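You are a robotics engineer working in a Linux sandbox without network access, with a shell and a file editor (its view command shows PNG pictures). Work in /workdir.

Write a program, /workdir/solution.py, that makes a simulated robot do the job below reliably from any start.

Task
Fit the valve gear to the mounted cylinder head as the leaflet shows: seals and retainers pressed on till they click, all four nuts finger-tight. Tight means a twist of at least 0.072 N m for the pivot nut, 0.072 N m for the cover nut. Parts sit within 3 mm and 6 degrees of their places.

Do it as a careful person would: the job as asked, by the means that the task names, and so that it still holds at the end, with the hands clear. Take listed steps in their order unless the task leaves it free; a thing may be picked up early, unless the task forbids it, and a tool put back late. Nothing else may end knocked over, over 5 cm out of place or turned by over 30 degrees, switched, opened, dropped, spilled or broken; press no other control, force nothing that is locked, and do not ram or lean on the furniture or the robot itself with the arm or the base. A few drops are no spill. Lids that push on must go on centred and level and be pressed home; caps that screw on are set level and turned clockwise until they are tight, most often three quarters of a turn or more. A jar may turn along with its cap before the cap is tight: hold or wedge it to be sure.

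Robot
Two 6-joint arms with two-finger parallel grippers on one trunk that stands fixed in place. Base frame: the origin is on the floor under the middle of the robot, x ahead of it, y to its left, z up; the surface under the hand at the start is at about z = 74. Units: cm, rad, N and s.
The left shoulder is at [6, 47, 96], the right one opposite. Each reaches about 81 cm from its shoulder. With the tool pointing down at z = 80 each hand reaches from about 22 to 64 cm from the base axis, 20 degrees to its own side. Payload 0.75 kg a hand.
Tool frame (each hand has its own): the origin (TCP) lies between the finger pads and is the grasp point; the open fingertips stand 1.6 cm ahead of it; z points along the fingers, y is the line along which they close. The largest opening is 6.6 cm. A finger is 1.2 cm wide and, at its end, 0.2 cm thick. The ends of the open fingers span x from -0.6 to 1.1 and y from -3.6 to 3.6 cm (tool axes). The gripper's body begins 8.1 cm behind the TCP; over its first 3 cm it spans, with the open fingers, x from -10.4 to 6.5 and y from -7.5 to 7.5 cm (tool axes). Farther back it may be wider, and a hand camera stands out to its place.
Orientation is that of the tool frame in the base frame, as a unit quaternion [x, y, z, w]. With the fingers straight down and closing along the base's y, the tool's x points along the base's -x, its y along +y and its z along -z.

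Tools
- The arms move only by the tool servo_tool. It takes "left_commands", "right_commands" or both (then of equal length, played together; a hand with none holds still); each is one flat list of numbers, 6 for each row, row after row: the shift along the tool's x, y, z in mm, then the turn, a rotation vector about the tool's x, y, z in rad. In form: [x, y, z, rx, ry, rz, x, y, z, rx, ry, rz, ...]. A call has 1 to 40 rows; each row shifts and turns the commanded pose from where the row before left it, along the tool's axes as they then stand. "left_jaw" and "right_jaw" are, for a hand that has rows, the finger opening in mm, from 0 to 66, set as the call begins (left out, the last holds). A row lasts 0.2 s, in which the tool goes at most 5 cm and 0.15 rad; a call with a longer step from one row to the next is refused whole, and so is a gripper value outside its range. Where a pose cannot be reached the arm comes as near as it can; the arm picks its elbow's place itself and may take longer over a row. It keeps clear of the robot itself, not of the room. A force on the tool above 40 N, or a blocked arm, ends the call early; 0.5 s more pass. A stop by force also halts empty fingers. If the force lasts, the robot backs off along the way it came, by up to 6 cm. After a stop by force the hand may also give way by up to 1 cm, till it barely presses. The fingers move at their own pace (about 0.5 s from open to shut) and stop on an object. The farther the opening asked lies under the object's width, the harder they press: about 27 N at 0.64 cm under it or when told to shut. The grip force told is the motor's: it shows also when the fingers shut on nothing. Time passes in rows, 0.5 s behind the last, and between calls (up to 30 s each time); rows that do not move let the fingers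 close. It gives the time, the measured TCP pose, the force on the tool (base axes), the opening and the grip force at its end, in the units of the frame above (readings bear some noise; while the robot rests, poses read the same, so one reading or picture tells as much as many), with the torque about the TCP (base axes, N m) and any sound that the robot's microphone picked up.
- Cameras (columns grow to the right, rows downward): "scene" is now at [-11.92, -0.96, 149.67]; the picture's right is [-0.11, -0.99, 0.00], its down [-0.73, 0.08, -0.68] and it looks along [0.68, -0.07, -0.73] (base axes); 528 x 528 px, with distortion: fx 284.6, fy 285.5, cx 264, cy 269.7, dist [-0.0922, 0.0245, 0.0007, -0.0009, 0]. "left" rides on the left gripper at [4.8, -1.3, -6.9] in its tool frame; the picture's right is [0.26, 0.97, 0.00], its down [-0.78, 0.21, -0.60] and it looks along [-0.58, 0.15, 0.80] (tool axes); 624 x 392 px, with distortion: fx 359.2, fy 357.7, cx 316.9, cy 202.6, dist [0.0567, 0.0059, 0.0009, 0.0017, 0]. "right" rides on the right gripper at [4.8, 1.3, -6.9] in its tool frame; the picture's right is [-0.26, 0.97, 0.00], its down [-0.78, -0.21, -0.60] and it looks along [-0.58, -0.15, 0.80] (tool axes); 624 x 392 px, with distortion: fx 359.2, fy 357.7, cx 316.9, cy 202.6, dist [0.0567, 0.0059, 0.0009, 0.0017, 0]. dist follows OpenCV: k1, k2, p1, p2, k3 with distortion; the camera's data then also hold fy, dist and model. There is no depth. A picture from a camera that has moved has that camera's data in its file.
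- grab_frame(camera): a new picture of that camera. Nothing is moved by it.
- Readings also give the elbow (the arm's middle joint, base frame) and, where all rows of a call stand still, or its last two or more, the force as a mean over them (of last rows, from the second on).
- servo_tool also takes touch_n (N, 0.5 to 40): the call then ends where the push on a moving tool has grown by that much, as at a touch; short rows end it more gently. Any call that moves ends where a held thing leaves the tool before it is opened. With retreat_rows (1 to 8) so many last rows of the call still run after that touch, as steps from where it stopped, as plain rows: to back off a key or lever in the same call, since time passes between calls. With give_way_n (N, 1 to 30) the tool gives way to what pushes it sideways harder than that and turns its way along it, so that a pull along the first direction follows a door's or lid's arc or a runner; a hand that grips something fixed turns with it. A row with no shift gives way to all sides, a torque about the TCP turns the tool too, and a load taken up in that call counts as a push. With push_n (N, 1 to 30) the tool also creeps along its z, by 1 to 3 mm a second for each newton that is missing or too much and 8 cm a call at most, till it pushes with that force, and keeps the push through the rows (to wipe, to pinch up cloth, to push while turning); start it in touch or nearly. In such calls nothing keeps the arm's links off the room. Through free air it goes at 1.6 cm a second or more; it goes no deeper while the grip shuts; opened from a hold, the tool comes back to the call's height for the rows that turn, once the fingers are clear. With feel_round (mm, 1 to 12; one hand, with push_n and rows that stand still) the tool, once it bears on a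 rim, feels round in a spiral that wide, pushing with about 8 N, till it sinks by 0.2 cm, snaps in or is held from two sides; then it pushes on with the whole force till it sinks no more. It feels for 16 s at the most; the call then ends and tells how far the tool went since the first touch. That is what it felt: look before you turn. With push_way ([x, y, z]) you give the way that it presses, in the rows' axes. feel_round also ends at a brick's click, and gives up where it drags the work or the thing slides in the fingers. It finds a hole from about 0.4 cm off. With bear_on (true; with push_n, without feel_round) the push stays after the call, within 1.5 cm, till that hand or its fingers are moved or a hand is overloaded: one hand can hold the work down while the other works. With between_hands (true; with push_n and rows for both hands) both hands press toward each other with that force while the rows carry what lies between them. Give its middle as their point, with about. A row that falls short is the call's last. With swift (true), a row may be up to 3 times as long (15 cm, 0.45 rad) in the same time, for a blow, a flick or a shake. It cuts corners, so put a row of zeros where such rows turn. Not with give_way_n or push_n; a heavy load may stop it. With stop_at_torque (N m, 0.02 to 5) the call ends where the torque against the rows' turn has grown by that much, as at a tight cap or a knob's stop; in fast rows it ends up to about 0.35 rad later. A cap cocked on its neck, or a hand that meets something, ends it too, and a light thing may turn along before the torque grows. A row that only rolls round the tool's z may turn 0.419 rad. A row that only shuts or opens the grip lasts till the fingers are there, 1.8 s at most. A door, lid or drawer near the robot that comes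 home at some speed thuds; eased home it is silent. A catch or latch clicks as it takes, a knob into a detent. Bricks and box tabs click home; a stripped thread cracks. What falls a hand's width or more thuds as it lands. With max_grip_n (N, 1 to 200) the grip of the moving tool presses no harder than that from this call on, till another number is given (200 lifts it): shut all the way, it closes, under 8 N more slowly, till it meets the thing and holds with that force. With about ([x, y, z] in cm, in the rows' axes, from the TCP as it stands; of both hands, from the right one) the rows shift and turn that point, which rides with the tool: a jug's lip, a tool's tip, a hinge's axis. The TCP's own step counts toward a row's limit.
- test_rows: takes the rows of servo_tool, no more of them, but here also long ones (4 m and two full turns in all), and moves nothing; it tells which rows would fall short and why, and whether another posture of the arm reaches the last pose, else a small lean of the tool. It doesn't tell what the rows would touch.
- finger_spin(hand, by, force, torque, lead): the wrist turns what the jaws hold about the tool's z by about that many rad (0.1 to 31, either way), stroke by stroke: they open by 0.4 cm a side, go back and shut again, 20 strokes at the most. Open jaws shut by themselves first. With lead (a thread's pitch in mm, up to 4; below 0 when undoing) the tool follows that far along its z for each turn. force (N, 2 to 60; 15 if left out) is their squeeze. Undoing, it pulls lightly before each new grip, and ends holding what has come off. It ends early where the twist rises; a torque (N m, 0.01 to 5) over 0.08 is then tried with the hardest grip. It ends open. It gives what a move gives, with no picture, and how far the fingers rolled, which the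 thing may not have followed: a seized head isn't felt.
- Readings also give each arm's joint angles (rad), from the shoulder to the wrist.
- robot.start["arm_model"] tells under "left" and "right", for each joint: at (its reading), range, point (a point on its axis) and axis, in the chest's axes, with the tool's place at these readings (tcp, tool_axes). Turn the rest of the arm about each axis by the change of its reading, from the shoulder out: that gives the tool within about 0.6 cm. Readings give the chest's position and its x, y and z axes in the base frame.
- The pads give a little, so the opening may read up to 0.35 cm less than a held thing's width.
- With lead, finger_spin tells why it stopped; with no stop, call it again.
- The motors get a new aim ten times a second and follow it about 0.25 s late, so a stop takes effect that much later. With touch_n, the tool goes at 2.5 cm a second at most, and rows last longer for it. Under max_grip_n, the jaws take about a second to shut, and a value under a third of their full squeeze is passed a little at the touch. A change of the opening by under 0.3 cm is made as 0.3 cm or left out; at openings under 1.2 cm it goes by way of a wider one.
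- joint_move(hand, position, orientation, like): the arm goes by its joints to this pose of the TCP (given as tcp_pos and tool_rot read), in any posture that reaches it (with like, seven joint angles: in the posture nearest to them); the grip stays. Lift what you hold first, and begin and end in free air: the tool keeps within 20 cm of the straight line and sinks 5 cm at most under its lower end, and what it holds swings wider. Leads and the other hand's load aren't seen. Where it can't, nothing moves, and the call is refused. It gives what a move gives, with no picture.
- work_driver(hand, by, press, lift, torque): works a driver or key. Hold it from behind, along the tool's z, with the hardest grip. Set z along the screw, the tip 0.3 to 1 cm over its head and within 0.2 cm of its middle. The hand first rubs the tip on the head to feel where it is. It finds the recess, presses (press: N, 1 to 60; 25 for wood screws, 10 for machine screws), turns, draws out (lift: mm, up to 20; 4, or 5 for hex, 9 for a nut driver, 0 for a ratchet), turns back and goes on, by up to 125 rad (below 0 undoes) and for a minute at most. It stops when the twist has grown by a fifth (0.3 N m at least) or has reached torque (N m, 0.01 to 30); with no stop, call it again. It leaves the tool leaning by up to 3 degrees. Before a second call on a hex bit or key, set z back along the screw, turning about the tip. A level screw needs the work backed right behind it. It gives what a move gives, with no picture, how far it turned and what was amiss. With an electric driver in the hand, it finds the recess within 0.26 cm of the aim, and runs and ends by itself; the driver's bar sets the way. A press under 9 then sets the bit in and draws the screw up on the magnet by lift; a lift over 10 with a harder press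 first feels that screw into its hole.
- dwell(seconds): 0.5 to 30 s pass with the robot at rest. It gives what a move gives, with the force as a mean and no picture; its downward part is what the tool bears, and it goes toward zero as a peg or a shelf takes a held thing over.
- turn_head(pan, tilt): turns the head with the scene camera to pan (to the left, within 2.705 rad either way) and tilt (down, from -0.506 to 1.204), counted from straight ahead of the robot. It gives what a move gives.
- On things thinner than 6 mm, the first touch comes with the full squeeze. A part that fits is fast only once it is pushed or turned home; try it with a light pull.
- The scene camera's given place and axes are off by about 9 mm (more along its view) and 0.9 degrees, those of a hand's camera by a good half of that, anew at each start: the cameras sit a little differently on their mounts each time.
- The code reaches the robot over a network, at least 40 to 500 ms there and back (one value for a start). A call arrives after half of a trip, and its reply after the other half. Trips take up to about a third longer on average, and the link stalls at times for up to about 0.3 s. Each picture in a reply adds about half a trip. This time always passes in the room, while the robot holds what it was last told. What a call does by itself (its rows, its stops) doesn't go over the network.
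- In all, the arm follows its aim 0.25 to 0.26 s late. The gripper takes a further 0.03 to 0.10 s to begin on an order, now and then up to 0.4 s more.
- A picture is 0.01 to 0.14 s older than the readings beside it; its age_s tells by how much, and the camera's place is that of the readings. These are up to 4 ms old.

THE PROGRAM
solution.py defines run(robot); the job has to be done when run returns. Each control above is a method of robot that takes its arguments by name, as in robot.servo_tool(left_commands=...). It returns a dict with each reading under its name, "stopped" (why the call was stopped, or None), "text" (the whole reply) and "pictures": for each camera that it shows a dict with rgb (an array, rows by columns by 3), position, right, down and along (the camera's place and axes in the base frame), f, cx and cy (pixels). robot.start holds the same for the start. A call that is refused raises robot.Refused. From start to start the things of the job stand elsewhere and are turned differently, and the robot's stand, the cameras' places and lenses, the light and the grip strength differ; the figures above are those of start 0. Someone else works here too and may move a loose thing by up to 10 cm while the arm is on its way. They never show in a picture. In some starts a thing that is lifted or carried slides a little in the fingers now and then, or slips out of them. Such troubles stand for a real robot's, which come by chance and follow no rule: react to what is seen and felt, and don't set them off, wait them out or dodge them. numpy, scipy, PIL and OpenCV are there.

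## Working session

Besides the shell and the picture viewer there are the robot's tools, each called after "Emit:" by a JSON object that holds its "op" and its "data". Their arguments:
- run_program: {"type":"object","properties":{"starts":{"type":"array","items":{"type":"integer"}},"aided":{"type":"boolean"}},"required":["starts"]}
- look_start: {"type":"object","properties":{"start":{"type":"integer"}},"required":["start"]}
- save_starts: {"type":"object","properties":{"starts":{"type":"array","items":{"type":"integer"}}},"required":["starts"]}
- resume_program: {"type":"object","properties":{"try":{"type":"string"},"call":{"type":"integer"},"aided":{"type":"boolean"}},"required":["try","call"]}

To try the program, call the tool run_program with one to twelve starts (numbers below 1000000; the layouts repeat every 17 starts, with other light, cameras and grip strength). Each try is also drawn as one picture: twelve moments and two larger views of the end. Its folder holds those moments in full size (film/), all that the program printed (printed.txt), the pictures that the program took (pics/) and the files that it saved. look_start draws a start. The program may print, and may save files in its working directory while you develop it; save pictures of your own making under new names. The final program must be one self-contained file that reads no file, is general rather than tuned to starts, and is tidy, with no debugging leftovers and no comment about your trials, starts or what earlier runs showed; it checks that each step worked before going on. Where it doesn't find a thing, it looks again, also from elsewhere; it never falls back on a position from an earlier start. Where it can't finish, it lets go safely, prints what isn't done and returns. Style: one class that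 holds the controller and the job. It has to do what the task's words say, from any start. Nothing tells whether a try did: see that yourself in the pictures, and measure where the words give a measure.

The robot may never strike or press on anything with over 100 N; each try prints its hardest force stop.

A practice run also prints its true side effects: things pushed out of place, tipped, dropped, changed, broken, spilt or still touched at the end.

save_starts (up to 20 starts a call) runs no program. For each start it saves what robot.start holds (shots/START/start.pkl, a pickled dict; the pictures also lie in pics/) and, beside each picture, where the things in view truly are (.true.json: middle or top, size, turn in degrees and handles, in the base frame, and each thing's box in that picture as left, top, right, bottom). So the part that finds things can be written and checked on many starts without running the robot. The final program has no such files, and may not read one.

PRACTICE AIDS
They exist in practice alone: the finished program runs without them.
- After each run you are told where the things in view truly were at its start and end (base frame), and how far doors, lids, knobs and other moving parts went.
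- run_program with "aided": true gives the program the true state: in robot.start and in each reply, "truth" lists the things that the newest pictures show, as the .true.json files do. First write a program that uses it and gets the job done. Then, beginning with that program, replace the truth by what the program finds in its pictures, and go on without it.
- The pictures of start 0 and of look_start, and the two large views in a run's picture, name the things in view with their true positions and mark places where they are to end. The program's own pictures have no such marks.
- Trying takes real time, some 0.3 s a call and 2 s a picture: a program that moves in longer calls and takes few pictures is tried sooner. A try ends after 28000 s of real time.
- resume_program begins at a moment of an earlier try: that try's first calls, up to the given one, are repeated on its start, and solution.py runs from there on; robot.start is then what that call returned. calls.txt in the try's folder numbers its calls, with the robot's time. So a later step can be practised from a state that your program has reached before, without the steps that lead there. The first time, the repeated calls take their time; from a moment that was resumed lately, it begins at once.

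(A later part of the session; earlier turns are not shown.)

```bash
cd /workdir && cat src/f_see.py && cat dev/go.sh && cat dev/ed.py
```

```text
    # ------------------------------------------------------------------------- seeing

    def look(self, arm):
        """A hand's view; it also tells how a held thing lies in the fingers."""
        view = view_of(self.robot.grab_frame(camera=arm.name)["pictures"][arm.name])
        view.arm, view.q, view.opening = arm, arm.q.copy(), arm.opening
        view.held = [(fingers_form(round(arm.opening, 2)), inv(arm.mount))]
        view.pose, arm.view = self.tool(arm) @ arm.mount, view
        if arm.holds:
            view.shows_load = self.in_hand(view)
            view.held.append((arm.holds.thing.form, inv(arm.mount) @ arm.holds.place))
        return view

    def in_hand(self, view):
        """Finds how the held thing lies between the fingers; tells whether the picture shows it."""
        held, tool = view.arm.holds, self.tool(view.arm, view.q)
        found = self.find_held(view, tool, held)
        if found.score > 0.35:
            held.place, held.seen = inv(tool) @ found.pose, True
        return found.score > 0.35

    def find_held(self, view, tool, held, play=0.0):
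        """The best fit of a thing between a tool's fingers; play is the covariance of that tool's place in the view."""
        thing, scale, best = held.thing, min(held.thing.form.radius, 2), None
        thing.pose = tool @ held.place
        carry = carried_to(thing.pose[:3, 3], apply(tool, [0, 0, 1.4]))
        usual = (0.1, 1.5) if not (thing.name == "rod" and thing.base) else (0.03, 1.0) if held.seen else (0.1, 0.3)
        for shift, swing in (usual, (0.4, 6.0), (0.5, 15.0)):
            spread = np.r_[shift, 0.03, shift, np.array([0.5, swing, 0.5]) * DEG * scale]
            found = self.search(view, thing, carry @ spread_along(tool, spread) @ carry.T + play)
            if best is None or found.score > best.score + 0.08:
                best = found
            if best.score > (0.6 if swing < 2 else 0.5) and best.surprise < 3:
                break
        if thing.name == "gasket":
            return self.rolled(view, tool, thing, best.pose, play)
        return self.swung(view, tool, thing, best, play) if thing.name == "rod" else best

    def rolled(self, view, tool, gasket, place, play):
        """The gasket may also roll about the bar by which it is held: the fit that explains most edges."""
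        tip, normal, others = apply(tool, [0, 0, 1.5]), place[:3, 2], self.blockers(view, gasket)
        bar = unit(np.cross(tool[:3, 1], normal))
        axes, carry = np.c_[bar, np.cross(normal, bar), normal], carried_to(place[:3, 3], tip)
        cover = carry @ spread_along(axes, [0.15, 0.03, 0.1, 6 * DEG, 3 * DEG, 1 * DEG]) @ carry.T + play
        swings = [turn(axes @ [roll, pitch, 0] * DEG) for roll in range(-15, 16, 3) for pitch in (-3, 0, 3)]
        fits = [fit(view, gasket.form, place, cover, others, 6, pose(tip - swing @ tip, axes=swing) @ place, 6) for swing in swings]
        return max(fits, key=lambda f: (f.score - 0.5) * f.length - 0.3 * f.surprise ** 2)

    def swung(self, view, tool, rod, found, play):
        """A rod's foot may have swung aside while its top looks the same: the fit that explains clearly more edges."""
        top, others = apply(found.pose, 10.75 * UP), self.blockers(view, rod)
        carry = carried_to(found.pose[:3, 3], top)
        cover = carry @ spread_along(tool, [0.15, 0.03, 0.15, 0.7 * DEG, 10 * DEG, 0.7 * DEG]) @ carry.T + play
        swings = [turn(tool[:3, 1] * angle * DEG) for angle in np.arange(-24, 24.1, 1.5)]
        fits = [fit(view, rod.form, found.pose, cover, others, 5, pose(top - swing @ top, axes=swing) @ found.pose, 6)
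                for swing in swings]
        return max([found, *fits], key=lambda f: (f.score + 0.08 * (f is found) - 0.45) * min(f.length, 60))

    @staticmethod
    def weight_of(view, info, place):
        """What a fit tells of how a part stands to the head, whose own distance the view leaves in doubt."""
        ray = np.r_[unit(place[:3, 3] - view.pose[:3, 3]), 0, 0, 0]
        noise = np.diag(np.repeat([0.03, 0.3 * DEG], 3) ** 2) + np.outer(ray, ray) * 0.2 ** 2
        return info - info @ np.linalg.solve(info + np.linalg.inv(noise), info)

    def watch(self, arm):
        """The other hand's view of this one at work, with the camera's pose in the frame of the base; None if it fails."""
        view, tool = self.look(self.partner(arm)), self.tool(arm)
        view.held += [(fingers_form(round(arm.opening, 1), True), inv(view.pose) @ tool),
                      (arm.holds.thing.form, inv(view.pose) @ tool @ arm.holds.place)]
        found = self.sight(view, arm.holds.base, 0.45)
        if found:
            view.eye, view.held = inv(found.pose) @ view.pose, view.held[:2]
        return found and view

    def cross_check(self, own, other):
        """Joins what both hands' cameras show of a held part; tells whether the other one's view helped."""
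        held, tool, spread = own.arm.holds, self.tool(own.arm), np.repeat([0.3, 2 * DEG], 3)
        other.pose, own.held = held.frame @ other.eye, own.held[:1]
        second = self.find_held(other, tool, held, np.diag(spread ** 2 / 5))
        if second.score < 0.5 or second.length < 20:
            return False
        first = fit(own, held.thing.form, second.pose, spread, self.blockers(own, held.thing), 5)
        rows = [(self.weight_of(view, found.info, second.pose), step_between(second.pose, found.measured))
                for view, found in ((own, first), (other, second)) if found.score > 0.45]
        step = np.linalg.solve(np.diag(spread ** -2.0) + sum(w for w, _ in rows), sum(w @ miss for w, miss in rows))
        self.note("    crossed", first.score, second.score, second.length, step_between(tool @ held.place, nudged(second.pose, step)) * np.repeat([10, 1 / DEG], 3))
        held.place = inv(tool) @ nudged(second.pose, step)
        return True

    def find_mount(self, arm, views):
        """Finds the camera's place on the hand from the fingertips' outlines; tells whether they fit."""
        cover = spread_along(arm.mount, [0.7, 0.7, 1.2, *[0.6 * DEG] * 3])
        across, along = np.linspace(-2.4, 2.4, 7), np.linspace(-2.8, 2.8, 15)
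        places = [pose(arm.mount[:3, :3] @ shift) for shift in itertools.product(across, across, along)]
        shown = [(Record(**{**vars(view), "pose": arm.mount, "held": []}), fingers_form(round(view.opening, 2)))
                 for view in views]
        starts = [fit(view, form, np.eye(4), cover, start=start).pose
                  for view, form in shown[-3:] for start in sweep(view, form, places, 22, keep=8)]
        fits = max(([fit(view, form, np.eye(4), cover, reach=5, start=start) for view, form in shown] for start in starts),
                   key=lambda row: sum(f.score for f in row))
        self.note("fingers", np.array([f.score for f in fits]), np.array([f.pose[2, 3] for f in fits]))
        if np.mean([f.score for f in fits]) < (0.6 if len(views) < 6 else 0.53):
            return False
        info = np.linalg.inv(cover) + sum(f.info for f in fits)
        step = np.linalg.solve(info, sum(f.info @ step_between(np.eye(4), f.measured) for f in fits))
        arm.mount = inv(nudged(np.eye(4), step)) @ arm.mount
        for view in views:
            view.held = [(view.held[0][0], inv(arm.mount))]
            view.pose = self.tool(arm, view.q) @ arm.mount
        return True

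    def new_thing(self, name, place, doubt=2.0, sure=1.0):
        """A thing that stands on the table about here."""
        toppled = lean_of(place) > 1
        height, tilt = (0.4, 0.08) if name == "gasket" else (0.03, 0.015) if toppled else (0.01, 0.001)
        turned = 1e-3 if PERIOD[name] == 0 and abs(place[2, 2]) > 0.99 else 0.15
        spread = np.array([doubt, doubt, height, tilt, tilt, turned])
        return Record(name=name, form=self.forms[name], pose=place, rest=place, spread=spread, slots=None, seat=None,
                      base=None, sure=sure)

    def forget(self, thing):
        """Strikes a thing, and what rests on it, from the list."""
        if thing:
            self.things = [other for other in self.things if other is not thing and other.base is not thing]
            if thing.seat:
                thing.seat.part = None

    def lose(self, thing, dropped):
        """Notes that a thing has to be found anew, and whether it may have toppled."""
        self.forget(thing)
        self.lost_at, self.barren = middle_of(thing), []
        if dropped:
            self.dropped.add(thing.name)

    def sight_noise(self, view, thing):
        """What the arm's play and a picture's blur add to a sighting, as a covariance."""
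        eye, point = view.pose[:3, 3], thing.pose[:3, 3]
        rates = carried_to(point, self.tool(view.arm, view.q)[:3, 3]) * np.repeat([0.035, 0.1 * DEG], 3)
        ray, pixel = point - eye, norm(point - eye) / (view.f * thing.form.radius)
        depth = np.r_[ray * 0.5 * pixel, 0, 0, 0]
        return rates @ rates.T + np.outer(depth, depth) + np.diag(np.repeat([0, pixel], 3) ** 2)

    def doubt_of(self, view, thing):
        """The covariance of the pose at which this view should show the thing."""
        rates = self.error_rates(view.arm, view.q, thing.pose[:3, 3])
        if thing.slots is None:
            cover = rates @ self.belief[np.ix_(view.arm.slots, view.arm.slots)] @ rates.T + np.diag(thing.spread ** 2)
        else:
            slots, rates = np.r_[view.arm.slots, thing.slots], np.c_[rates, -np.eye(6)]
            cover = rates @ self.belief[np.ix_(slots, slots)] @ rates.T
        return 2 * (cover + self.sight_noise(view, thing))

    def blockers(self, view, thing):
        """The things that may stand between the camera and this one."""
        eye, middle = view.pose[:3, 3], middle_of(thing)
        out = []
        for other in self.things:
            to = middle_of(other) - eye
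            along = np.clip(to @ unit(middle - eye), 0, norm(middle - eye))
            if other is not thing and norm(to - unit(middle - eye) * along) < other.form.radius + thing.form.radius:
                out.append((other.form, other.pose))
        return out

    def search(self, view, thing, cover):
        """The best fit of a thing's shape within its doubt."""
        ray = middle_of(thing) - view.pose[:3, 3]
        flat, size = np.eye(3) - np.outer(unit(ray), unit(ray)), thing.form.radius * view.f / norm(ray)
        across = math.sqrt(np.linalg.eigvalsh(flat @ cover[:3, :3] @ flat)[-1]) * view.f / norm(ray)
        depth = math.sqrt(unit(ray) @ cover[:3, :3] @ unit(ray))
        others, starts = self.blockers(view, thing), [thing.pose]
        if across > 4:
            shares = (0, -0.8, 0.8, -1.6, 1.6) if depth / norm(ray) * size > 2.5 else (0,)
            places = [shifted(thing.pose, unit(ray) * depth * share) for share in shares]
            starts = sweep(view, thing.form, places, min(2.5 * across + 4, 110), others)
        fits = [fit(view, thing.form, thing.pose, cover, others, min(8.0, 3 + 2 * across), start) for start in starts]
        return max(fits, key=lambda f: f.score * min(f.length, 12) / 12 - 0.004 * f.surprise ** 2)

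    def sight(self, view, thing, least):
        """Looks for a thing where it is believed to be; a sighting corrects it and the arm's errors."""
        view.pose = self.tool(view.arm, view.q) @ view.arm.mount
        if thing.name == "stand":
            thing.form = stand_form([rod.offset[1, 3] for rod in self.things if rod.base is thing])
        cover = self.doubt_of(view, thing)
        found = self.search(view, thing, cover)
        if found.score < 0.85 * usual_score(thing.name, thing.pose) and found.length >= 8:
            wider = self.search(view, thing, cover + np.diag(np.repeat([0.1, 0], 3)))
            found = wider if wider.score > found.score + 0.1 else found
        if found.score < least or found.length < 8 or found.surprise > 5:
            return None
        self.record(view, thing, found)
        return found

    def pose_in(self, view, thing):
        """The pose of the head or the stand as this very view shows it."""
        found = self.sight(view, thing, 0.3)
        return found.pose if found else thing.pose

    def record(self, view, thing, found):
        spin = np.r_[0, 0, 0, thing.pose[:3, 2]] * (PERIOD[thing.name] == 0)
        noise = self.sight_noise(view, thing) + np.outer(spin, spin) + np.eye(6) * 1e-9
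        weight = found.info - found.info @ np.linalg.solve(found.info + np.linalg.inv(noise), found.info)
        if thing.slots is None:
            thing.pose = thing.rest = nudged(thing.rest, step_between(thing.rest, found.pose) * [1, 1, 0, 0, 0, 1])
            thing.spread = np.r_[5, 5, thing.spread[2:]]
        relative = inv(view.pose) @ found.pose
        self.sightings.append(Record(arm=view.arm, q=view.q, thing=thing, weight=weight,
                                     relative=inv(view.pose) @ found.measured))
        self.calibrate()
        view.pose = self.tool(view.arm, view.q) @ view.arm.mount
        found.pose = view.pose @ relative

    def calibrate(self):
        """Solves for the arms' errors and the things' poses that explain all sightings best."""
        things = list({id(s.thing): s.thing for s in self.sightings}.values())
        for k, thing in enumerate(things):
            thing.slots = np.arange(6) + 36 + 6 * k
        stiffness = 1 / np.concatenate([ERROR_SPREAD, ERROR_SPREAD] + [thing.spread for thing in things]) ** 2
        for _ in range(6):
            info = np.diag(stiffness)
            pull = -stiffness * np.concatenate([arm.error for arm in self.arms]
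                                               + [step_between(thing.rest, thing.pose) for thing in things])
            for s in self.sightings:
                seen = self.tool(s.arm, s.q) @ s.arm.mount @ s.relative
                miss = step_between(s.thing.pose, seen)
                slots, rates = np.r_[s.arm.slots, s.thing.slots], np.c_[self.error_rates(s.arm, s.q, seen[:3, 3]), -np.eye(6)]
                s.misfit = math.sqrt(max(miss @ s.weight @ miss, 0))
                weighted = rates.T @ s.weight * min(1, 4 / (s.misfit + 1e-9))
                info[np.ix_(slots, slots)] += weighted @ rates
                pull[slots] -= weighted @ miss
            self.belief = np.linalg.inv(info)
            step = self.belief @ pull
            for arm in self.arms:
                arm.error = arm.error + step[arm.slots]
            for thing in things:
                thing.pose = nudged(thing.pose, step[thing.slots])
            if step @ info @ step < 1:
                break
        for thing in self.things:
            if thing.base:
                thing.pose = thing.base.pose @ thing.offset
#!/bin/sh
# usage: go.sh [resume] [upto]
printf "import os; os.environ['OMP_NUM_THREADS']=os.environ['OPENBLAS_NUM_THREADS']='1'\nexec(open('/workdir/dev/devjob.py').read())\ncv2.setNumThreads(1)\ndef run(robot): main(robot,'%s',%s)\n" "$1" "${2:-17}" > /workdir/solution.py
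def sub(f,a,b):
    s=open('/workdir/src/'+f).read(); assert s.count(a)==1,(f,s.count(a),a); open('/workdir/src/'+f,'w').write(s.replace(a,b))
def between(f,a,b,new):
    """replace from the start of a up to (not including) b"""
    s=open('/workdir/src/'+f).read(); assert s.count(a)==1,(f,s.count(a),a); i=s.index(a); j=s.index(b,i+1) if b else len(s); open('/workdir/src/'+f,'w').write(s[:i]+new+s[j:])
```

```bash
cd /workdir && sed -n 108,310p src/g_plan.py
```

```text
            return math.inf
        return 1.5 * max(1.2 - gap, 0) ** 2 + 3 * (0.3 - own) + 12 * dip

    def depth_for(self, place, grip, width, spot, thing=None):
        """How low the hand can take a part toward its seat, and the hand's least clearance on the way."""
        lowest, least, z, step = math.inf, 0.6, spot.entry + 1, 0.6
        while step > 0.1 and lowest > spot.leave:
            gap = self.clearance(shifted(place, (z - spot.place[2, 3]) * UP) @ grip, width + 0.4, thing, limit=0.6)
            if gap >= 0.14:
                lowest, least = z, min(least, gap)
            elif lowest == math.inf:
                break
            else:
                step /= 2
            z = max(lowest - step, spot.leave)
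        return lowest, least

    def seat_cost(self, hold, place, spot, thing):
        lowest, least = self.depth_for(place, hold.place, hold.width, spot, thing)
        if lowest > max(min(spot.entry - 1.2, spot.gates[-1] - 0.4), spot.leave + 0.01):
            return math.inf
        for share in np.arange(1, 0, -0.125) if "nut" in spot.name else ():
            turned = place @ pose(UP * (spot.leave - spot.place[2, 3]), -share * FIRST_TURN) @ hold.place
            least = min(least, self.clearance(turned, hold.width + (0.8 if share == 1 else 0.2), thing, limit=0.6))
        return 0.6 * (lowest - spot.leave) + 2 * (0.6 - least) if least >= 0.14 else math.inf

    def choices(self, arm, grip, places, moves=(), rise=0.0):
        """Rows of (strain, pose), best first, for the places that the arm reaches, also after moves or a rise."""
        tools = np.array([move @ grip for move in (np.eye(4), *moves)])
        rows = [(self.strain(arm, *(place @ tools), *[shifted(place @ grip, rise * UP)] * bool(rise)), place) for place in places]
        return sorted([row for row in rows if row[0] < math.inf], key=lambda row: row[0])

    @staticmethod
    def cheapest(rows, extra):
        """The row of (cost, choice) that is best once a further, slowly reckoned cost is added."""
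        best = (math.inf, None)
        for cost, choice in rows:
            if cost >= best[0] - 0.05:
                break
            best = min(best, (cost + extra(choice), choice), key=lambda row: row[0])
        return best

    @staticmethod
    def ranked(ways, rough, exact, count):
        """The best rows of (exact cost, way); a way's rough cost is no higher and quick to reckon."""
        rows = []
        for way in sorted(ways, key=rough):
            if rough(way) == math.inf or (len(rows) >= count and rough(way) > rows[count - 1][0]):
                break
            rows = sorted(rows + [(exact(way), way)], key=lambda row: row[0])
        return [row for row in rows[:count] if row[0] < math.inf]

    def ways_for(self, thing, higher=0.0):
        """For each arm and hold, the poses of the thing in which the arm reaches it."""
        starts = self.turns_of(thing.pose, PERIOD[thing.name])
        if has_toppled(thing):
            starts += [start @ pose(2 * thing.form.centre, axes=turn([math.pi, 0, 0])) for start in starts]
        ways = [Record(arm=arm, hold=hold, take=None, taking=self.choices(arm, hold.take, starts, rise=self.rise_of(thing)))
                for arm in self.arms for hold in self.holds_of(thing, higher)]
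        for way in ways:
            way.hold.cost += 1.5 * self.shunned[way.arm.name, way.hold.kind]
            way.rough_take = way.taking[0][0] + way.hold.cost if way.taking else math.inf
        return ways

    def take_cost(self, thing, way):
        way.take = way.take or self.cheapest(way.taking,
                                             lambda at: self.reach_cost(way.arm, thing, at, way.hold.take, way.hold.span))
        return way.take[0] + way.hold.cost

    def takers(self, thing, ways, count):
        return self.ranked(ways, lambda way: way.rough_take, lambda way: self.take_cost(thing, way), count)

    def blindness(self, arm, name, hold):
        """A cost for a hold in which the camera sees a part badly: the rod's foot, the gasket's ears, the others' bores."""
        if name == "rocker" and abs(math.sin(hold.kind[2])) > 0.1:
            return math.inf
        if name not in ("gasket", "rod"):
            return hold.slant * (0.1 if name in ("cover", "pivot nut", "cover nut") else 0.6)
        view = Record(**{**vars(arm.view), "pose": hold.place @ arm.mount, "held": [(fingers_form(0.6), inv(arm.mount))]})
        if name == "rod":
            return 0.5 * max(4 - sees(view, np.outer(np.arange(8), UP), margin=0.05).sum(), 0)
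        points = self.forms["gasket"].points[::6]
        beside = np.abs(apply(inv(hold.place), points[sees(view, points, margin=0.2)])[:, 1])
        return 2.0 * (not sees(view, EARS, margin=0.2).any()) + 4.0 * (np.sum(beside > 3) < 4)

    def plan_carry(self, thing, spot):
        """How to take a thing on toward its seat: straight there, or first to a better place or stance."""
        if has_toppled(thing) and thing.name != "rod":
            return self.plan_righting(thing)
        ways = self.ways_for(thing)
        if not self.takers(thing, ways, 1):
            return None
        turns = [pose(UP, -share * FIRST_TURN) for share in (0.5, 1) if "nut" in thing.name]
        for way in ways:
            way.fit, way.fitting = None, self.seatings(way.arm, way.hold.place, spot, turns)
            way.blind = self.blindness(way.arm, thing.name, way.hold)
            way.rough_fit = way.fitting[0][0] + way.blind if way.fitting else math.inf

        def fit_cost(way):
            way.fit = way.fit or self.cheapest(way.fitting, lambda at: self.seat_cost(way.hold, at, spot, thing))
            return way.fit[0] + way.blind

        plan = None
        for cost, way in self.ranked(ways, lambda w: w.rough_take + w.rough_fit,
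                                     lambda w: self.take_cost(thing, w) + fit_cost(w), 1):
            plan = Record(cost=cost, arm=way.arm, hold=way.hold, start=way.take[1], end=way.fit[1], final=True)
        if plan and (plan.cost < 4.5 or thing.name == "gasket"):
            return plan
        sides = [[way for way in ways if way.arm is arm] for arm in self.arms]
        takers = [row for side in sides for row in self.takers(thing, side, 10)]
        fitters = [row for side in sides * bool(takers)
                   for row in self.ranked(side, lambda w: w.rough_fit + w.hold.cost, lambda w: fit_cost(w) + w.hold.cost, 7)]
        return self.plan_stop(thing, takers, fitters, plan) if fitters else plan

    def plan_stop(self, thing, takers, fitters, plan):
        """Improves on a plan, if it can, by setting the thing down where a better hold can take it over."""
        rows = []
        for turns in self.free_poses(thing):
            legs = [sorted([(cost + strain, (way, at)) for cost, way in ways
                            for strain, at in self.choices(way.arm, way.hold.place, turns)[:3]], key=lambda leg: leg[0])
                    for ways in (takers, fitters)]
            if all(legs):
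                rows.append((legs[0][0][0] + legs[1][0][0] + 2.5, legs))
        for rough, legs in sorted(rows, key=lambda row: row[0])[:80]:
            if plan and rough > plan.cost - 0.3:
                break
            best = [self.cheapest(side[:6], lambda leg: self.reach_cost(leg[0].arm, thing, leg[1], leg[0].hold.place,
                                                                        leg[0].hold.width)) for side in legs]
            cost = best[0][0] + best[1][0] + 2.5
            if cost < (plan.cost if plan else math.inf):
                way, end = best[0][1]
                plan = Record(cost=cost, arm=way.arm, hold=way.hold, start=way.take[1], end=end, final=False)
        return plan

    def footprints(self, thing):
        """Points on the bench that other things stand on or over."""
        points = np.vstack([apply(other.pose, self.clouds[other.name][::5]) for other in self.things if other is not thing])
        return points * [1, 1, 0] + (TABLE + 0.1) * UP

    def free_places(self, thing, count):
        """The roomiest places of the bench for a thing, not far from the middle of the arms' reach."""
        taken, rows, chosen = self.footprints(thing), [], []
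        radius = np.linalg.norm(thing.form.corners[:, :2], axis=1).max()
        for x, y in itertools.product(np.arange(radius - 23, 10, 1.5), np.arange(radius - 38, 38 - radius, 2)):
            place = apply(self.head.pose, [x, y, 0]) * [1, 1, 0] + TABLE * UP
            room = np.linalg.norm(taken - place, axis=1).min() - 0.75 * radius
            if room > 0.8 and max(-x, abs(y) - 5) > 9 + 0.7 * radius:
                rows.append((min(room, 4.0) - 0.08 * abs(place[1]) - 0.1 * abs(place[0] - 37), place))
        for _, place in sorted(rows, key=lambda row: -row[0]):
            if len(chosen) < count and all(norm(place - other) > 4 for other in chosen):
                chosen.append(place)
        return chosen

    def free_holes(self):
        """The stand's empty holes, as seats."""
        return [seat("rod", stand, 0, y, 0.4, [3.4], 0.6, 0.12) for stand in self.things if stand.name == "stand"
                for y in (2, -2) if not any(rod.base is stand and rod.offset[1, 3] * y > 0 for rod in self.things)]

    def free_poses(self, thing):
        """Ways to leave a thing for a while, each as the poses in which it looks the same."""
        yaws = np.arange(0, PERIOD[thing.name] or 1e-3, 15 * DEG)
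        if thing.name == "rod":
            poses = [hole.base.pose @ hole.place for hole in self.free_holes()]
        elif thing.name == "gasket":
            poses = [sticks.pose @ pose(0.8 * UP, yaw) for sticks in self.things if sticks.name == "sticks" for yaw in yaws]
        else:
            taken = self.footprints(thing)
            poses = [pose(place, yaw) for place in self.free_places(thing, 11) for yaw in yaws]
            poses = [place for place in poses if gap_to(thing.form, apply(inv(place), taken), 1.0) > 0.8]
        return [self.turns_of(place, PERIOD[thing.name] or 20 * DEG) for place in poses]

    def plan_righting(self, thing):
        """How to pinch a toppled part so that the hand can then turn it upright, or nearly."""
        rows, places = [], self.free_places(thing, 5)
        for arm, (point, line, width), side, tilt, over in itertools.product(
                self.arms, pinches_of(thing.name), (1, -1), np.array([10, 20, 30, 35, 40, 45]) * DEG, (0, 1)):
            across = thing.pose[:3, :3] @ line
            axes = tool_axes(bearing(across) + side * math.pi / 2, tilt, over)
            tool = pose(apply(thing.pose, point) - 1.1 * axes[:, 2], axes=axes)
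            tool = shifted(tool, self.dip_of(tool, width) * UP)
            grip, kind = inv(thing.pose) @ tool, (round(yaw_of(tool @ pose(axes=about_y(math.pi)))), over)
            left = max(self.slant_in_hand(thing, grip)[0] - 55 * DEG, 0)
            if abs(across[2]) < 0.25:
                cost = self.strain(arm, tool, shifted(tool, 1.8 * UP)) + tilt + 1.5 * self.shunned[arm.name, kind]
                hold = Record(place=grip, take=grip, width=width, span=width, kind=kind)
                rows.append((cost + (left / (30 * DEG)) ** 2, Record(arm=arm, hold=hold, start=thing.pose, end=None,
                                                                     final=False, left=left)))

        def further(plan):
            cost = self.reach_cost(plan.arm, thing, thing.pose, plan.hold.place, plan.hold.width)
            if cost < math.inf:
                cost += self.plan_release(plan.arm, thing, plan.hold.place, plan.hold.width, places)[0]
            return cost - (plan.left / (30 * DEG)) ** 2

        cost, plan = self.cheapest(sorted(rows, key=lambda row: row[0]), further)
        return plan and Record(**vars(plan), cost=cost)

    @staticmethod
    def slant_in_hand(thing, grip):
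        """By what angle, and about which of the tool's axes, a held part leans when the fingers point down."""
        top = grip[2, :3] * (-np.sign(grip[2, 2]) if thing.name in TWO_ENDED else 1)
        return math.acos(np.clip(-top[2], -1, 1)), unit(np.cross(-UP, top))
```

```bash
cd /workdir && cat dev/devjob.py && ls runs 2>/dev/null | tail -20; ls
```

```text
import sys,time,os; sys.path.insert(0,'/workdir/dev')
from common import *
load(globals(),['a_geom.py','b_view.py','c_parts.py','d_arm.py'])
exec(compile(''.join(open('/workdir/src/'+f).read() for f in sorted(os.listdir('/workdir/src')) if f[0]>='e' and f.endswith('.py')),'job','exec'))
NAME={'stem seal':'seal','valve spring':'spring','spring retainer':'retainer','guide plate':'plate','push rod':'rod','rocker arm':'rocker','pivot nut':'pivot nut','cork gasket':'gasket','rocker cover':'cover','cover nut':'cover nut'}
def from_truth(t):
    n=NAME[t['name']]; yaw=(t['yaw']+90)*DEG; c=np.array(t['centre']); z=t['foot_top_z'][0]
    if n=='plate': c=c-level(yaw)*1.11
    if n=='gasket': z=c[2]-.1
    if n in('pivot nut','cover nut'): yaw=t['yaw']*DEG
    return n,pose([c[0],c[1],z],yaw)
class Loader(pickle.Unpickler):
    def find_class(s,m,n): return Record if n in('SimpleNamespace','Record') else super().find_class(m,n)
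import types; sys.modules['rec']=types.ModuleType('rec'); sys.modules['rec'].Record=Record; Record.__module__='rec'
class Counting:
    def __init__(s,robot,job): s.r=robot; s.j=job; s.start=robot.start; s.Refused=getattr(robot,'Refused',KeyError)
    def __getattr__(s,name):
        def f(**kw):
            s.j.ncall+=1; r=getattr(s.r,name)(**kw); s.j.truth=r.get('truth') or s.j.truth; s.last=r
            extra=[l for l in r['text'].split('\n') if not l.startswith(('left_','right_','chest','head pan','clock','right joints','left joints','stops so far'))]
            if extra and name!='grab_frame': s.j.note('  !!',name,str(extra)[:170])
            return r
        return f
class Dev(ValveGearJob):
    npic=0; ncall=0; truth=(); head0=None; PICS=True
    def __init__(s,robot):
        super().__init__(robot); s.robot=Counting(robot,s); s.truth=robot.start.get('truth',())
    def note(s,*a):
        if a[0]=='TROUBLE' and not isinstance(a[1],Trouble): import traceback; a+=('BUG',traceback.format_exc()[-600:])
        print('%.0f #%d'%(s.reply['clock'],s.ncall),*[np.round(x,2) if isinstance(x,(float,np.ndarray)) else x for x in a],flush=True,file=open('log.txt','a'))
    def state(s,arm,tag):
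        h=arm.holds; d=step_between(h.seated,inv(h.frame)@s.tool(arm)@h.place); s.note('   ',tag,'mm',(d[:2]*10).round(1),'z',s.height(arm),'deg',np.degrees(d[3:]).round(1),'F',arm.force.round(0),'w',arm.opening,*([s.true_near(h.thing.name,s.tool(arm)@h.place)] if tag in('past','pulled') or h.thing.name=='gasket' else []))
    def swung(s,view,tool,g,found,play):
        f=super().swung(view,tool,g,found,play); d=step_between(g.pose,f.pose); s.mark(view,g,f); s.note('    swung score %.2f len %d'%(f.score,f.length),(d[:3]*10).round(1),np.degrees(d[3:]).round(1)); return f
    def rolled(s,view,tool,g,place,play):
        f=super().rolled(view,tool,g,place,play); d=step_between(g.pose,f.pose); s.mark(view,g,f); s.note('    rolled score %.2f len %d'%(f.score,f.length),(d[:3]*10).round(1),np.degrees(d[3:]).round(1)); return f
    def stroked(s,stroke,widths,width,doubtful,z,trim,arm):
        if doubtful or max(widths)>width+.03 or min(widths)<width-.3 or stroke%6==0: s.note('   stroke',stroke,np.array(widths),z,trim,arm.force)
    def tag(s,v):
        if not hasattr(v,'id'): s.npic+=1; v.id=s.npic; v.marks=[]; v.label=''; s.dump(v)
    def in_hand(s,v): s.tag(v); return super().in_hand(v)
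    def look(s,arm):
        v=super().look(arm); r=s.robot.last; s.tag(v)
        if s.head0 is None and s.head: s.head0=np.array([*(np.round((s.head.pose[:2,3]-[0,2])/5)*5+[0,2]),74])
        d=dict(picture=dict(r['pictures'][arm.name]),hand=arm.name,q=v.q,opening=v.opening,pose=v.pose,mount=arm.mount,truth=r.get('truth'),holds=arm.holds and (arm.holds.thing.name,arm.holds.place),things=[(t.name,t.pose) for t in s.things],bench=arm.bench)
        pickle.dump(d,open('v%03d.pkl'%v.id,'wb'))
        return v
    def dump(s,v): cv2.imwrite('v%03d.jpg'%v.id,draw(v,v.marks,1.5,label='%d %s'%(v.id,v.label),gamma=.8),[1,85])
    def mark(s,view,thing,f):
        if hasattr(view,'id'): view.marks.append(outline(view,thing.form,f.pose,s.blockers(view,thing)).pixels); view.label+=' %s %.2f'%(thing.name,f.score); s.dump(view)
    def search(s,view,thing,cover,*a,**k):
        f=super().search(view,thing,cover,*a,**k); d=step_between(thing.pose,f.pose); s.mark(view,thing,f)
        if hasattr(view,'id'): s.note('  v%d'%view.id,thing.name,'score %.2f len %d sur %.1f'%(f.score,f.length,f.surprise),'mm',(d[:3]*10).round(1),'deg',np.degrees(d[3:]).round(1))
        return f
    def true_near(s,name,place):
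        c=[t for t in s.truth if NAME.get(t['name'])==name]
        if not c: return 'TRUE -'
        t=min(c,key=lambda t:norm(t['centre'][:2]-place[:2,3])); p=from_truth(t)[1]
        return 'TRUE %s yaw %d tilt %d'%((p[:3,3]-s.head0).round(2),np.degrees(yaw_of(p)),t['tilt'])
    def inspected(s,view,spot,head,fits,f):
        s.mark(view,spot.part,f); seat=max([g for g in fits if s.is_seated(spot,g.offset)],key=lambda g:g.sure,default=None); rest=max([g for g in fits if not s.is_seated(spot,g.offset)],key=lambda g:g.sure,default=None)
        s.note('INSPECT v%d'%view.id,spot.name,'score %.2f sure %.2f len %d'%(f.score,f.sure,f.length),'seat %.2f other %.2f'%(seat.sure if seat else 0,rest.sure if rest else 0),f.offset[:3,3],'yaw %.0f tilt %.0f'%(np.degrees(yaw_of(f.offset)),np.degrees(lean_of(f.offset))),s.is_seated(spot,f.offset),s.true_near(spot.name,s.head.pose@spot.place))
    def show_plan(s,p,thing):
        over=p.hold.place[2,0]>0; hd=lambda P:round(np.degrees(bearing((P@p.hold.place)[:3,0]*(1 if over else -1))))
        s.note('PLAN',thing.name,thing.pose[:2,3],'%s t%d %s c%.1f at%s h%d>%d'%(p.arm.name,round(180-lean_of(p.hold.place)/DEG),'AB'[int(over)]+' skew'*(p.hold.span>p.hold.width),p.cost,apply(p.hold.place,[0,0,1.6])[:2].round(1),hd(p.start),0 if p.end is None else hd(p.end)),'' if p.final else 'RIGHT' if p.end is None else 'STAGE %s'%p.end[:2,3])
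    def install(s,spot):
        if spot.done: return
        s.save('%02d'%[id(x) for x in s.seats].index(id(spot))); super().install(spot); s.note('DONE',spot.name,s.true_near(spot.name,s.head.pose@spot.place))
    def glide(s,arm,path,speed=4.0,free=True,push=None,pause=0,**o):
        q0,a0,t0,lag=arm.q.copy(),arm.aim.copy(),s.reply['clock'],arm.lag.copy(); r=super().glide(arm,path,speed,free,push,pause,**o)
        pickle.dump(dict(arm=arm.name,q0=q0,a0=a0,path=np.array(path),aim=arm.aim,q1=arm.q,way=arm.way,free=free and push is None,ok=r,t0=t0,t1=s.reply['clock'],lag=lag,synced=arm.synced,holds=arm.holds and arm.holds.thing.name,by=sys._getframe(2).f_code.co_name,links=vars(arm.links)),open('moves.pkl','ab')); return r
    def pick(s,thing,plan):
        super().pick(thing,plan); arm=plan.arm
        if thing.name in DROPS and DROPS[thing.name] and not has_toppled(thing):
            h,a=DROPS[thing.name].pop(0); T=s.tool(arm)
            if h>0 or a: s.slide(arm,nudged(T,np.r_[0,0,h,T[:3,1]*a*DEG]),free=False)
            s.note('TESTDROP',thing.name,h,a); s.grip(arm,arm.opening+.8); arm.holds=None; s.grip(arm,0,4); arm.holds=Record(thing=thing,hold=plan.hold,place=inv(plan.hold.place)); raise Trouble('test drop')
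    def shove(s,thing,push):
        s.note('  before',s.true_near(thing.name,thing.pose)); super().shove(thing,push); s.note('  after',s.true_near(thing.name,thing.pose),'expected',(thing.pose-s.head.pose)[:2,3])
    def tighten(s,spot):
        s.turning=spot; s.nw=0
        try: super().tighten(spot)
        finally: s.turning=None
    def send(s,arm,aims,opening=None,**o):
        r=super().send(arm,aims,opening,**o)
        if WATCH and getattr(s,'turning',None):
            s.nw+=1; T=inv(s.head.pose)@s.tool(arm); tip=apply(T,[0,0,1.6])
            s.note('      w','rows',len(aims),'tip',(tip-[*s.turning.place[:2,3],0]).round(2),'lean',round(180-lean_of(T)/DEG,1),'yaw',round(bearing(T[:3,0])/DEG),'F',arm.force.round(0),'w',arm.opening,arm.squeeze,s.true_near(s.turning.name,s.head.pose@s.turning.place))
            if s.nw<WATCH: s.look(arm); s.note('       pic',s.npic)
        return r
    def recover(s,spot):
        s.ntr=getattr(s,'ntr',0)+1; s.save('t%02d'%s.ntr)
        if s.ntr>LIMIT: raise SystemError('too many troubles')
        super().recover(spot)
    def check_rocker(s,nut):
        if ASKEW and not getattr(nut,'skewed',0):
            nut.skewed=1; spot=s.seats[s.seats.index(nut)-2]; arm,grip=s.plan_straighten(spot); side=ASKEW*np.sign(nut.place[1,3])
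            s.plan_straighten=lambda _:(arm,spot.place@pose(yaw=side*DEG)@inv(spot.place)@grip)
            try: s.straighten(spot)
            finally: del s.plan_straighten
        return super().check_rocker(nut)
    def straighten(s,spot):
        arm,grip=s.plan_straighten(spot); s.note('STRAIGHTEN',arm.name,round(180-lean_of(grip)/DEG),round(bearing(grip[:3,1])/DEG),s.true_near('rocker',s.head.pose@spot.place),s.true_near('pivot nut',s.head.pose@spot.place)); super().straighten(spot)
    def save(s,tag):
        keep=[a.view for a in s.arms]
        for a in s.arms: a.view=Record(**{k:vars(a.view)[k] for k in('f','centre','size','valid')})
        d={k:v for k,v in vars(s).items() if k not in('robot','reply','clouds')}
        pickle.dump(d,open('ck_%s.pkl'%tag,'wb')); s.note('CHECKPOINT',tag,'call',s.ncall)
        for a,v in zip(s.arms,keep): a.view=v
    @classmethod
    def resume(c,robot,path):
        s=c.__new__(c); vars(s).update(Loader(open(glob.glob(path)[0],'rb')).load()); s.robot=Counting(robot,s); s.reply=robot.start; s.ntr=0
        s.forms=part_forms(); s.clouds={n:cloud_of(f) for n,f in s.forms.items()}
        for t in s.things+[a.holds.thing for a in s.arms if a.holds]:
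            if t.name!='stand': t.form=s.forms[t.name]
        vars(s).pop('watch',0); vars(s).setdefault('dropped',set()); vars(s).setdefault('barren',[])
        for x,y in zip(s.seats,assembly(s.head)): x.base=s.head; x.sway=y.sway
        return s
ASKEW=0; LIMIT=14; WATCH=0; TASK=None; DROPS={}
def main(robot,resume=None,upto=17):
    import traceback
    J=Dev.resume(robot,'/workdir/runs/'+resume) if resume else Dev(robot)
    try:
        if not resume: J.get_ready(); J.survey(); J.note('THINGS',[(t.name,round(t.sure,2)) for t in J.things])
        elif '/ck_t' in resume: J.recover(next(x for x in J.seats if not x.done))
        if TASK: J.save('S'); TASK(J)
        for spot in J.seats[:upto]: J.install(spot)
        if upto<17: [J.park(arm) for arm in J.arms]
        else: J.withdraw()
        J.note('FINISHED')
    except Exception: J.note('FAILED',traceback.format_exc()[-700:])
    J.note('cpu',time.process_time())

def guarded(J,f,spot,n=4):
    for _ in range(n):
        try: return f()
        except Trouble as t: J.note('TROUBLE',t); J.recover(spot)
def task_shove(J):
    for name in dict.fromkeys(s.name for s in J.seats):
        spot=[s for s in J.seats if s.name==name][-1]
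        if name in('rod','gasket'): continue
        def f():
            J.seek(name)
            for thing in J.loose(name):
                if thing in J.things and (name in('rocker','pivot nut','cover nut') or not J.plan_carry(thing,spot)): J.free_up(thing,spot)
        guarded(J,f,spot)

def lay(J,thing,angle):
    try: return lay_(J,thing,angle)
    finally: vars(J).pop("slant_in_hand",0); vars(J).pop("free_poses",0)
def lay_(J,thing,angle):
    """dev: leaves an upright part toppled by picking it and releasing it turned"""
    rows=[]
    stance=pose(axes=turn([angle*DEG,0,0])); fake=Record(**vars(thing)); name=thing.name
    keep=ValveGearJob.slant_in_hand
    def slant(t,grip):
        top=grip[:3,:3].T@stance[2,:3]
        if abs(angle)==90 and name!='rocker':
            c=unit(np.cross(grip[:3,1],UP)); top=max([grip[:3,:3].T@c,-grip[:3,:3].T@c],key=lambda v:-v[2])
        return math.acos(np.clip(-top[2],-1,1)),unit(np.cross(-UP,top))
    J.slant_in_hand=slant; P=globals()['pinches_of']
    if name=='rocker': globals()['pinches_of']=lambda n:P(n)[:1]
    plan=J.plan_righting(thing); globals()['pinches_of']=P
    if plan:
        J.show_plan(plan,thing); J.pick(thing,plan); fp=J.free_poses; J.free_poses=lambda t:[]; J.put_aside(plan.arm); del J.free_poses
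    del J.slant_in_hand
    return plan
def task_topple(J,todo):
    for name,angle in todo:
        spot=[s for s in J.seats if s.name==name][-1]
        def f():
            J.seek(name)
            things=sorted(J.loose(name),key=lambda t:t.pose[0,3])
            J.note('LAY',name,angle,any(lay(J,t,angle) for t in things))
        guarded(J,f,spot)
        for k in range(4):
            def g():
                J.seek(name); J.note('  truth',[(t['centre'],t['tilt'],t['yaw']) for t in J.truth if NAME.get(t['name'])==name],'belief',[(middle_of(t).round(1),round(lean_of(t.pose)/DEG),round(t.sure,2)) for t in J.loose(name)])
                down=[t for t in J.loose(name) if has_toppled(t)]
                if not down: return True
                plan=J.plan_carry(down[0],spot)
                if not plan: J.note('NO PLAN'); return True
                J.carry(down[0],spot,plan)
            if guarded(J,g,spot): break

def task_drop(J,names):
    rng=np.random.default_rng(int(J.head.pose[0,3]*1000))
    for name in names:
        spot=[s for s in J.seats if s.name==name][-1]
        def f():
            J.seek(name)
            rows=[(c,w,t) for t in J.loose(name) if not has_toppled(t) or name=='rod' for c,w in J.takers(t,J.ways_for(t),1)]
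            if not rows: return J.note('CANNOT TAKE',name)
            c,w,thing=min(rows,key=lambda r:r[0]); arm=w.arm; J.pick(thing,Record(arm=arm,hold=w.hold,start=w.take[1]))
            places=J.free_places(thing,6)
            for k in range(600):
                place=places[k//100%len(places)]; h=rng.uniform(2,5)
                axes=tool_axes(rng.uniform(-3,3),0,0)@turn(level(rng.uniform(0,6.3))*rng.uniform(45,80)*DEG)
                part=apply(pose(axes=axes)@arm.holds.place,thing.form.corners); tool=pose(place+[*-part.mean(0)[:2],h-part[:,2].min()],axes=axes)
                if J.strain(arm,tool)<2 and J.clearance(tool,6,thing)>1: break
            J.travel(arm,tool); J.note('DROP',name,h); thing.pose=tool@arm.holds.place; arm.holds=None; J.grip(arm,6.6); J.call('dwell',seconds=2); J.lose(thing,True); J.back_off(arm,4)
        guarded(J,f,spot)
        for k in range(5):
            def g():
                J.seek(name); J.note('  belief',[(middle_of(t).round(1).tolist(),round(lean_of(t.pose)/DEG),round(t.sure,2)) for t in J.loose(name)])
                down=[t for t in J.loose(name) if has_toppled(t)]
                if not down: return True
                plan=J.plan_carry(down[0],spot)
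                if not plan: J.note('NO PLAN'); return not J.free_up(down[0],spot)
                if plan.final: plan.end=None
                J.carry(down[0],spot,plan)
            if guarded(J,g,spot): break
def task_peck(J,n=8):
    spot=J.seats[13]; thing=J.loose('gasket')[0]; plan=J.plan_carry(thing,spot); J.show_plan(plan,thing); J.pick(thing,plan); arm=plan.arm
    J.bring_over(arm,spot,plan.end)
    for k in range(n):
        J.note('PECK',k,J.pass_gate(arm,spot,16.0),'roll',np.degrees(turn_vector(arm.holds.place@arm.holds.hold.place)))
        if k<n-1: J.slide(arm,J.goal(arm,17),speed=.5,free=False); J.take_aim(arm)
    J.put_on(arm,spot,plan.end) if 0 else None
    J.slide(arm,J.goal(arm,17.3),speed=.5,free=False); J.put_on(arm,spot,plan.end)
def task_flat(J):
    spot=J.seats[13]
    def f():
        thing=J.loose('gasket')[0]; rows=[]
        for c,w in J.takers(thing,J.ways_for(thing),12):
            for place in J.free_places(thing,8):
                for strain,at in J.choices(w.arm,w.hold.place,J.turns_of(pose(place),30*DEG),rise=2.0)[:6]:
                    if gap_to(thing.form,apply(inv(at),J.footprints(thing)),1.0)>.5 and J.clearance(shifted(at@w.hold.place,.4*UP),2,thing)>.3: rows.append((c+strain,w,at))
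        if not rows: return J.note('NO FLAT PLACE')
        c,w,at=min(rows,key=lambda r:r[0]); J.pick(thing,Record(arm=w.arm,hold=w.hold,start=w.take[1])); J.set_down(w.arm,at); J.note('LAID FLAT',at[:2,3]); J.lose(J.loose('gasket')[0],True)
    guarded(J,f,spot); J.install(spot)
054_start137
054_start138
054_start143
054_start144
055_start133
055_start134
055_start135
055_start139
055_start140
055_start141
055_start142
055_start145
055_start146
055_start148
055_start149
055_start155
056_start146
057_start135
057_start145
057_start146
dev
pics
runs
shots
solution.py
src
src_047
src_053
src_055
start0
```

```bash
cd /workdir && cat solution.py | head -50; for r in 056_start146 057_start135 057_start145 057_start146; do echo == $r; cut -c1-170 runs/$r/log.txt | tail -22; done
```

```text
import os; os.environ['OMP_NUM_THREADS']=os.environ['OPENBLAS_NUM_THREADS']='1'
exec(open('/workdir/dev/devjob.py').read())
cv2.setNumThreads(1)
def run(robot):
    J=Dev(robot); J.get_ready(); arm=J.arms[1]
    P=[p+[-25*DEG,-4*DEG,0,0,0,0] for p in pickle.load(open('/workdir/dev/p146.pkl','rb'))]; q=P[-1][-1]; out=[]
    z=lambda:apply(forward(arm.links,arm.q),[0,0,1.6])[2]*10
    J.glide(arm,[q])
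    for k in range(5):
      for came,off in(('rad',[0,-3,6,0,-3,0]),('down',[0,-.4,-.4,0,.8,0])):
        for mode in 'ABCD':
            J.glide(arm,[q+np.array([0,-3,6,0,-3,0])*DEG,q+np.array(off)*DEG,q],2,free=came=='rad'); z0=z()
            base=arm.aim-J.lag_at(arm,arm.q,arm.way)
            aim={'A':J.resting_aim(arm),'B':arm.aim,'C':base+J.lag_at(arm,arm.q,np.zeros(6)),'D':base+J.lag_at(arm,arm.q,np.array([0,.8,-.8,0,0,0]))}[mode]
            J.send(arm,[aim]*2); out.append((came,mode,z()-z0))
    pickle.dump(out,open('out.pkl','wb'))
== 056_start146
8 #5 head [54.45 -8.61] 0.65 leaflet [ 79.29 -20.39] 0.93
36 #13 fingers [0.65 0.74 0.76 0.72] [0.23 0.22 0.22 0.23]
36 #13   v1 head score 0.78 len 612 sur 0.7 mm [ -4.8 -11.8   5.8] deg [-2.6  1.7 -2.3]
36 #13   v2 head score 0.78 len 757 sur 1.8 mm [ 9.5 15.2 -4.3] deg [ 1.  -2.   1.2]
36 #13   v3 head score 0.82 len 920 sur 0.8 mm [0.5 0.6 0.3] deg [0.3 0.5 0.5]
36 #13   v4 head score 0.84 len 756 sur 1.5 mm [ 2.3 -0.9  0.5] deg [ 0.1  0.4 -0.2]
73 #22 fingers [0.71 0.66 0.72 0.69] [1.06 1.24 1.06 1.07]
73 #22   v5 head score 0.71 len 645 sur 1.3 mm [-13.7  13.8   4.3] deg [ 3.9  2.  -0.7]
73 #22   v6 head score 0.72 len 732 sur 2.0 mm [-4.  -8.2 -4.2] deg [-0.7  0.1  0.3]
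73 #22   v7 head score 0.68 len 849 sur 0.7 mm [-0.2  0.9  0.2] deg [0.  0.2 0. ]
73 #22   v8 head score 0.76 len 765 sur 1.6 mm [1.3 1.2 0.9] deg [0.4 0.6 0.1]
== 057_start135
8 #5 head [55.61 -1.24] 0.74 leaflet [ 77.19 -11.42] 0.93
35 #13 fingers [0.79 0.79 0.76 0.77] [1.04 1.06 1.04 1.04]
35 #13   v1 head score 0.81 len 597 sur 0.7 mm [-16.9 -35.6   4.9] deg [-1.9  1.  -5.6]
35 #13   v2 head score 0.81 len 721 sur 2.0 mm [12.7 19.1 -4.1] deg [ 1.1 -2.4  1.3]
35 #13   v3 head score 0.80 len 833 sur 1.2 mm [ 1.5 -0.9  0.2] deg [0.2 0.1 0. ]
35 #13   v4 head score 0.84 len 681 sur 1.3 mm [ 1.5 -0.8  0.6] deg [-0.1  0.6  0. ]
72 #22 fingers [0.71 0.67 0.7  0.7 ] [-0.01 -0.18 -0.16 -0.19]
72 #22   v5 head score 0.81 len 665 sur 1.0 mm [ 13.8 -30.1  -2.6] deg [-3.7 -1.  -2.4]
72 #22   v6 head score 0.75 len 799 sur 1.9 mm [-6.6 -5.4 -3.6] deg [-1.3  0.5  0.1]
72 #22   v7 head score 0.78 len 937 sur 0.5 mm [-0.4 -0.   0.4] deg [-0.2 -0.  -0. ]
72 #22   v8 head score 0.82 len 875 sur 1.4 mm [2.1 0.7 0.6] deg [-0.1  0.3  0.1]
== 057_start145
8 #5 head [55.56 -2.93] 0.74 leaflet [85.08 -3.67] 0.95
34 #13 fingers [0.77 0.74 0.76 0.74] [0.45 0.5  0.46 0.45]
34 #13   v1 head score 0.77 len 645 sur 0.7 mm [-12.9 -18.3   7.1] deg [-3.2  1.7 -1.5]
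34 #13   v2 head score 0.76 len 790 sur 1.9 mm [ 1.  10.4 -5.1] deg [ 0.9 -0.5  0.4]
34 #13   v3 head score 0.76 len 901 sur 0.4 mm [-0.3  0.1  0.7] deg [ 0.1  0.1 -0. ]
34 #13   v4 head score 0.81 len 823 sur 1.5 mm [ 0.9 -0.9  1.3] deg [-0.3  0.6 -0. ]
70 #22 fingers [0.72 0.68 0.71 0.7 ] [0.18 0.22 0.18 0.16]
70 #22   v5 head score 0.75 len 663 sur 0.6 mm [ -4.2 -17.9  -3.5] deg [-0.5  1.5 -2.8]
70 #22   v6 head score 0.73 len 734 sur 1.6 mm [-4.4 -6.  -3.2] deg [-0.8  0.2 -0.1]
70 #22   v7 head score 0.73 len 900 sur 0.5 mm [-0.5 -0.4 -0.9] deg [ 0.1  0.2 -0.1]
70 #22   v8 head score 0.79 len 728 sur 1.2 mm [1.7 0.8 0.9] deg [0.1 0.3 0.1]
== 057_start146
8 #5 head [54.45 -8.62] 0.65 leaflet [ 79.3  -20.39] 0.93
36 #13 fingers [0.66 0.74 0.76 0.73] [0.22 0.22 0.21 0.22]
36 #13   v1 head score 0.79 len 613 sur 0.7 mm [ -4.7 -12.1   6. ] deg [-2.6  1.6 -2.4]
36 #13   v2 head score 0.77 len 730 sur 1.8 mm [ 9.2 15.1 -4.1] deg [ 0.8 -2.   1.1]
36 #13   v3 head score 0.82 len 914 sur 0.9 mm [1.  1.2 0.2] deg [0.4 0.5 0.7]
36 #13   v4 head score 0.84 len 759 sur 1.5 mm [ 1.9 -0.7  1.5] deg [ 0.1  0.5 -0.1]
73 #22 fingers [0.71 0.65 0.72 0.7 ] [1.06 1.05 1.05 1.07]
73 #22   v5 head score 0.70 len 645 sur 1.2 mm [-14.7  14.2   3.6] deg [ 3.8  2.1 -0.8]
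73 #22   v6 head score 0.74 len 728 sur 1.9 mm [-1.6 -9.4 -4.3] deg [-0.7 -0.2  0.3]
73 #22   v7 head score 0.68 len 843 sur 0.7 mm [0.2 0.8 0.6] deg [ 0.   0.2 -0. ]
73 #22   v8 head score 0.76 len 777 sur 1.7 mm [2.1 1.  1. ] deg [0.4 0.5 0.3]
```

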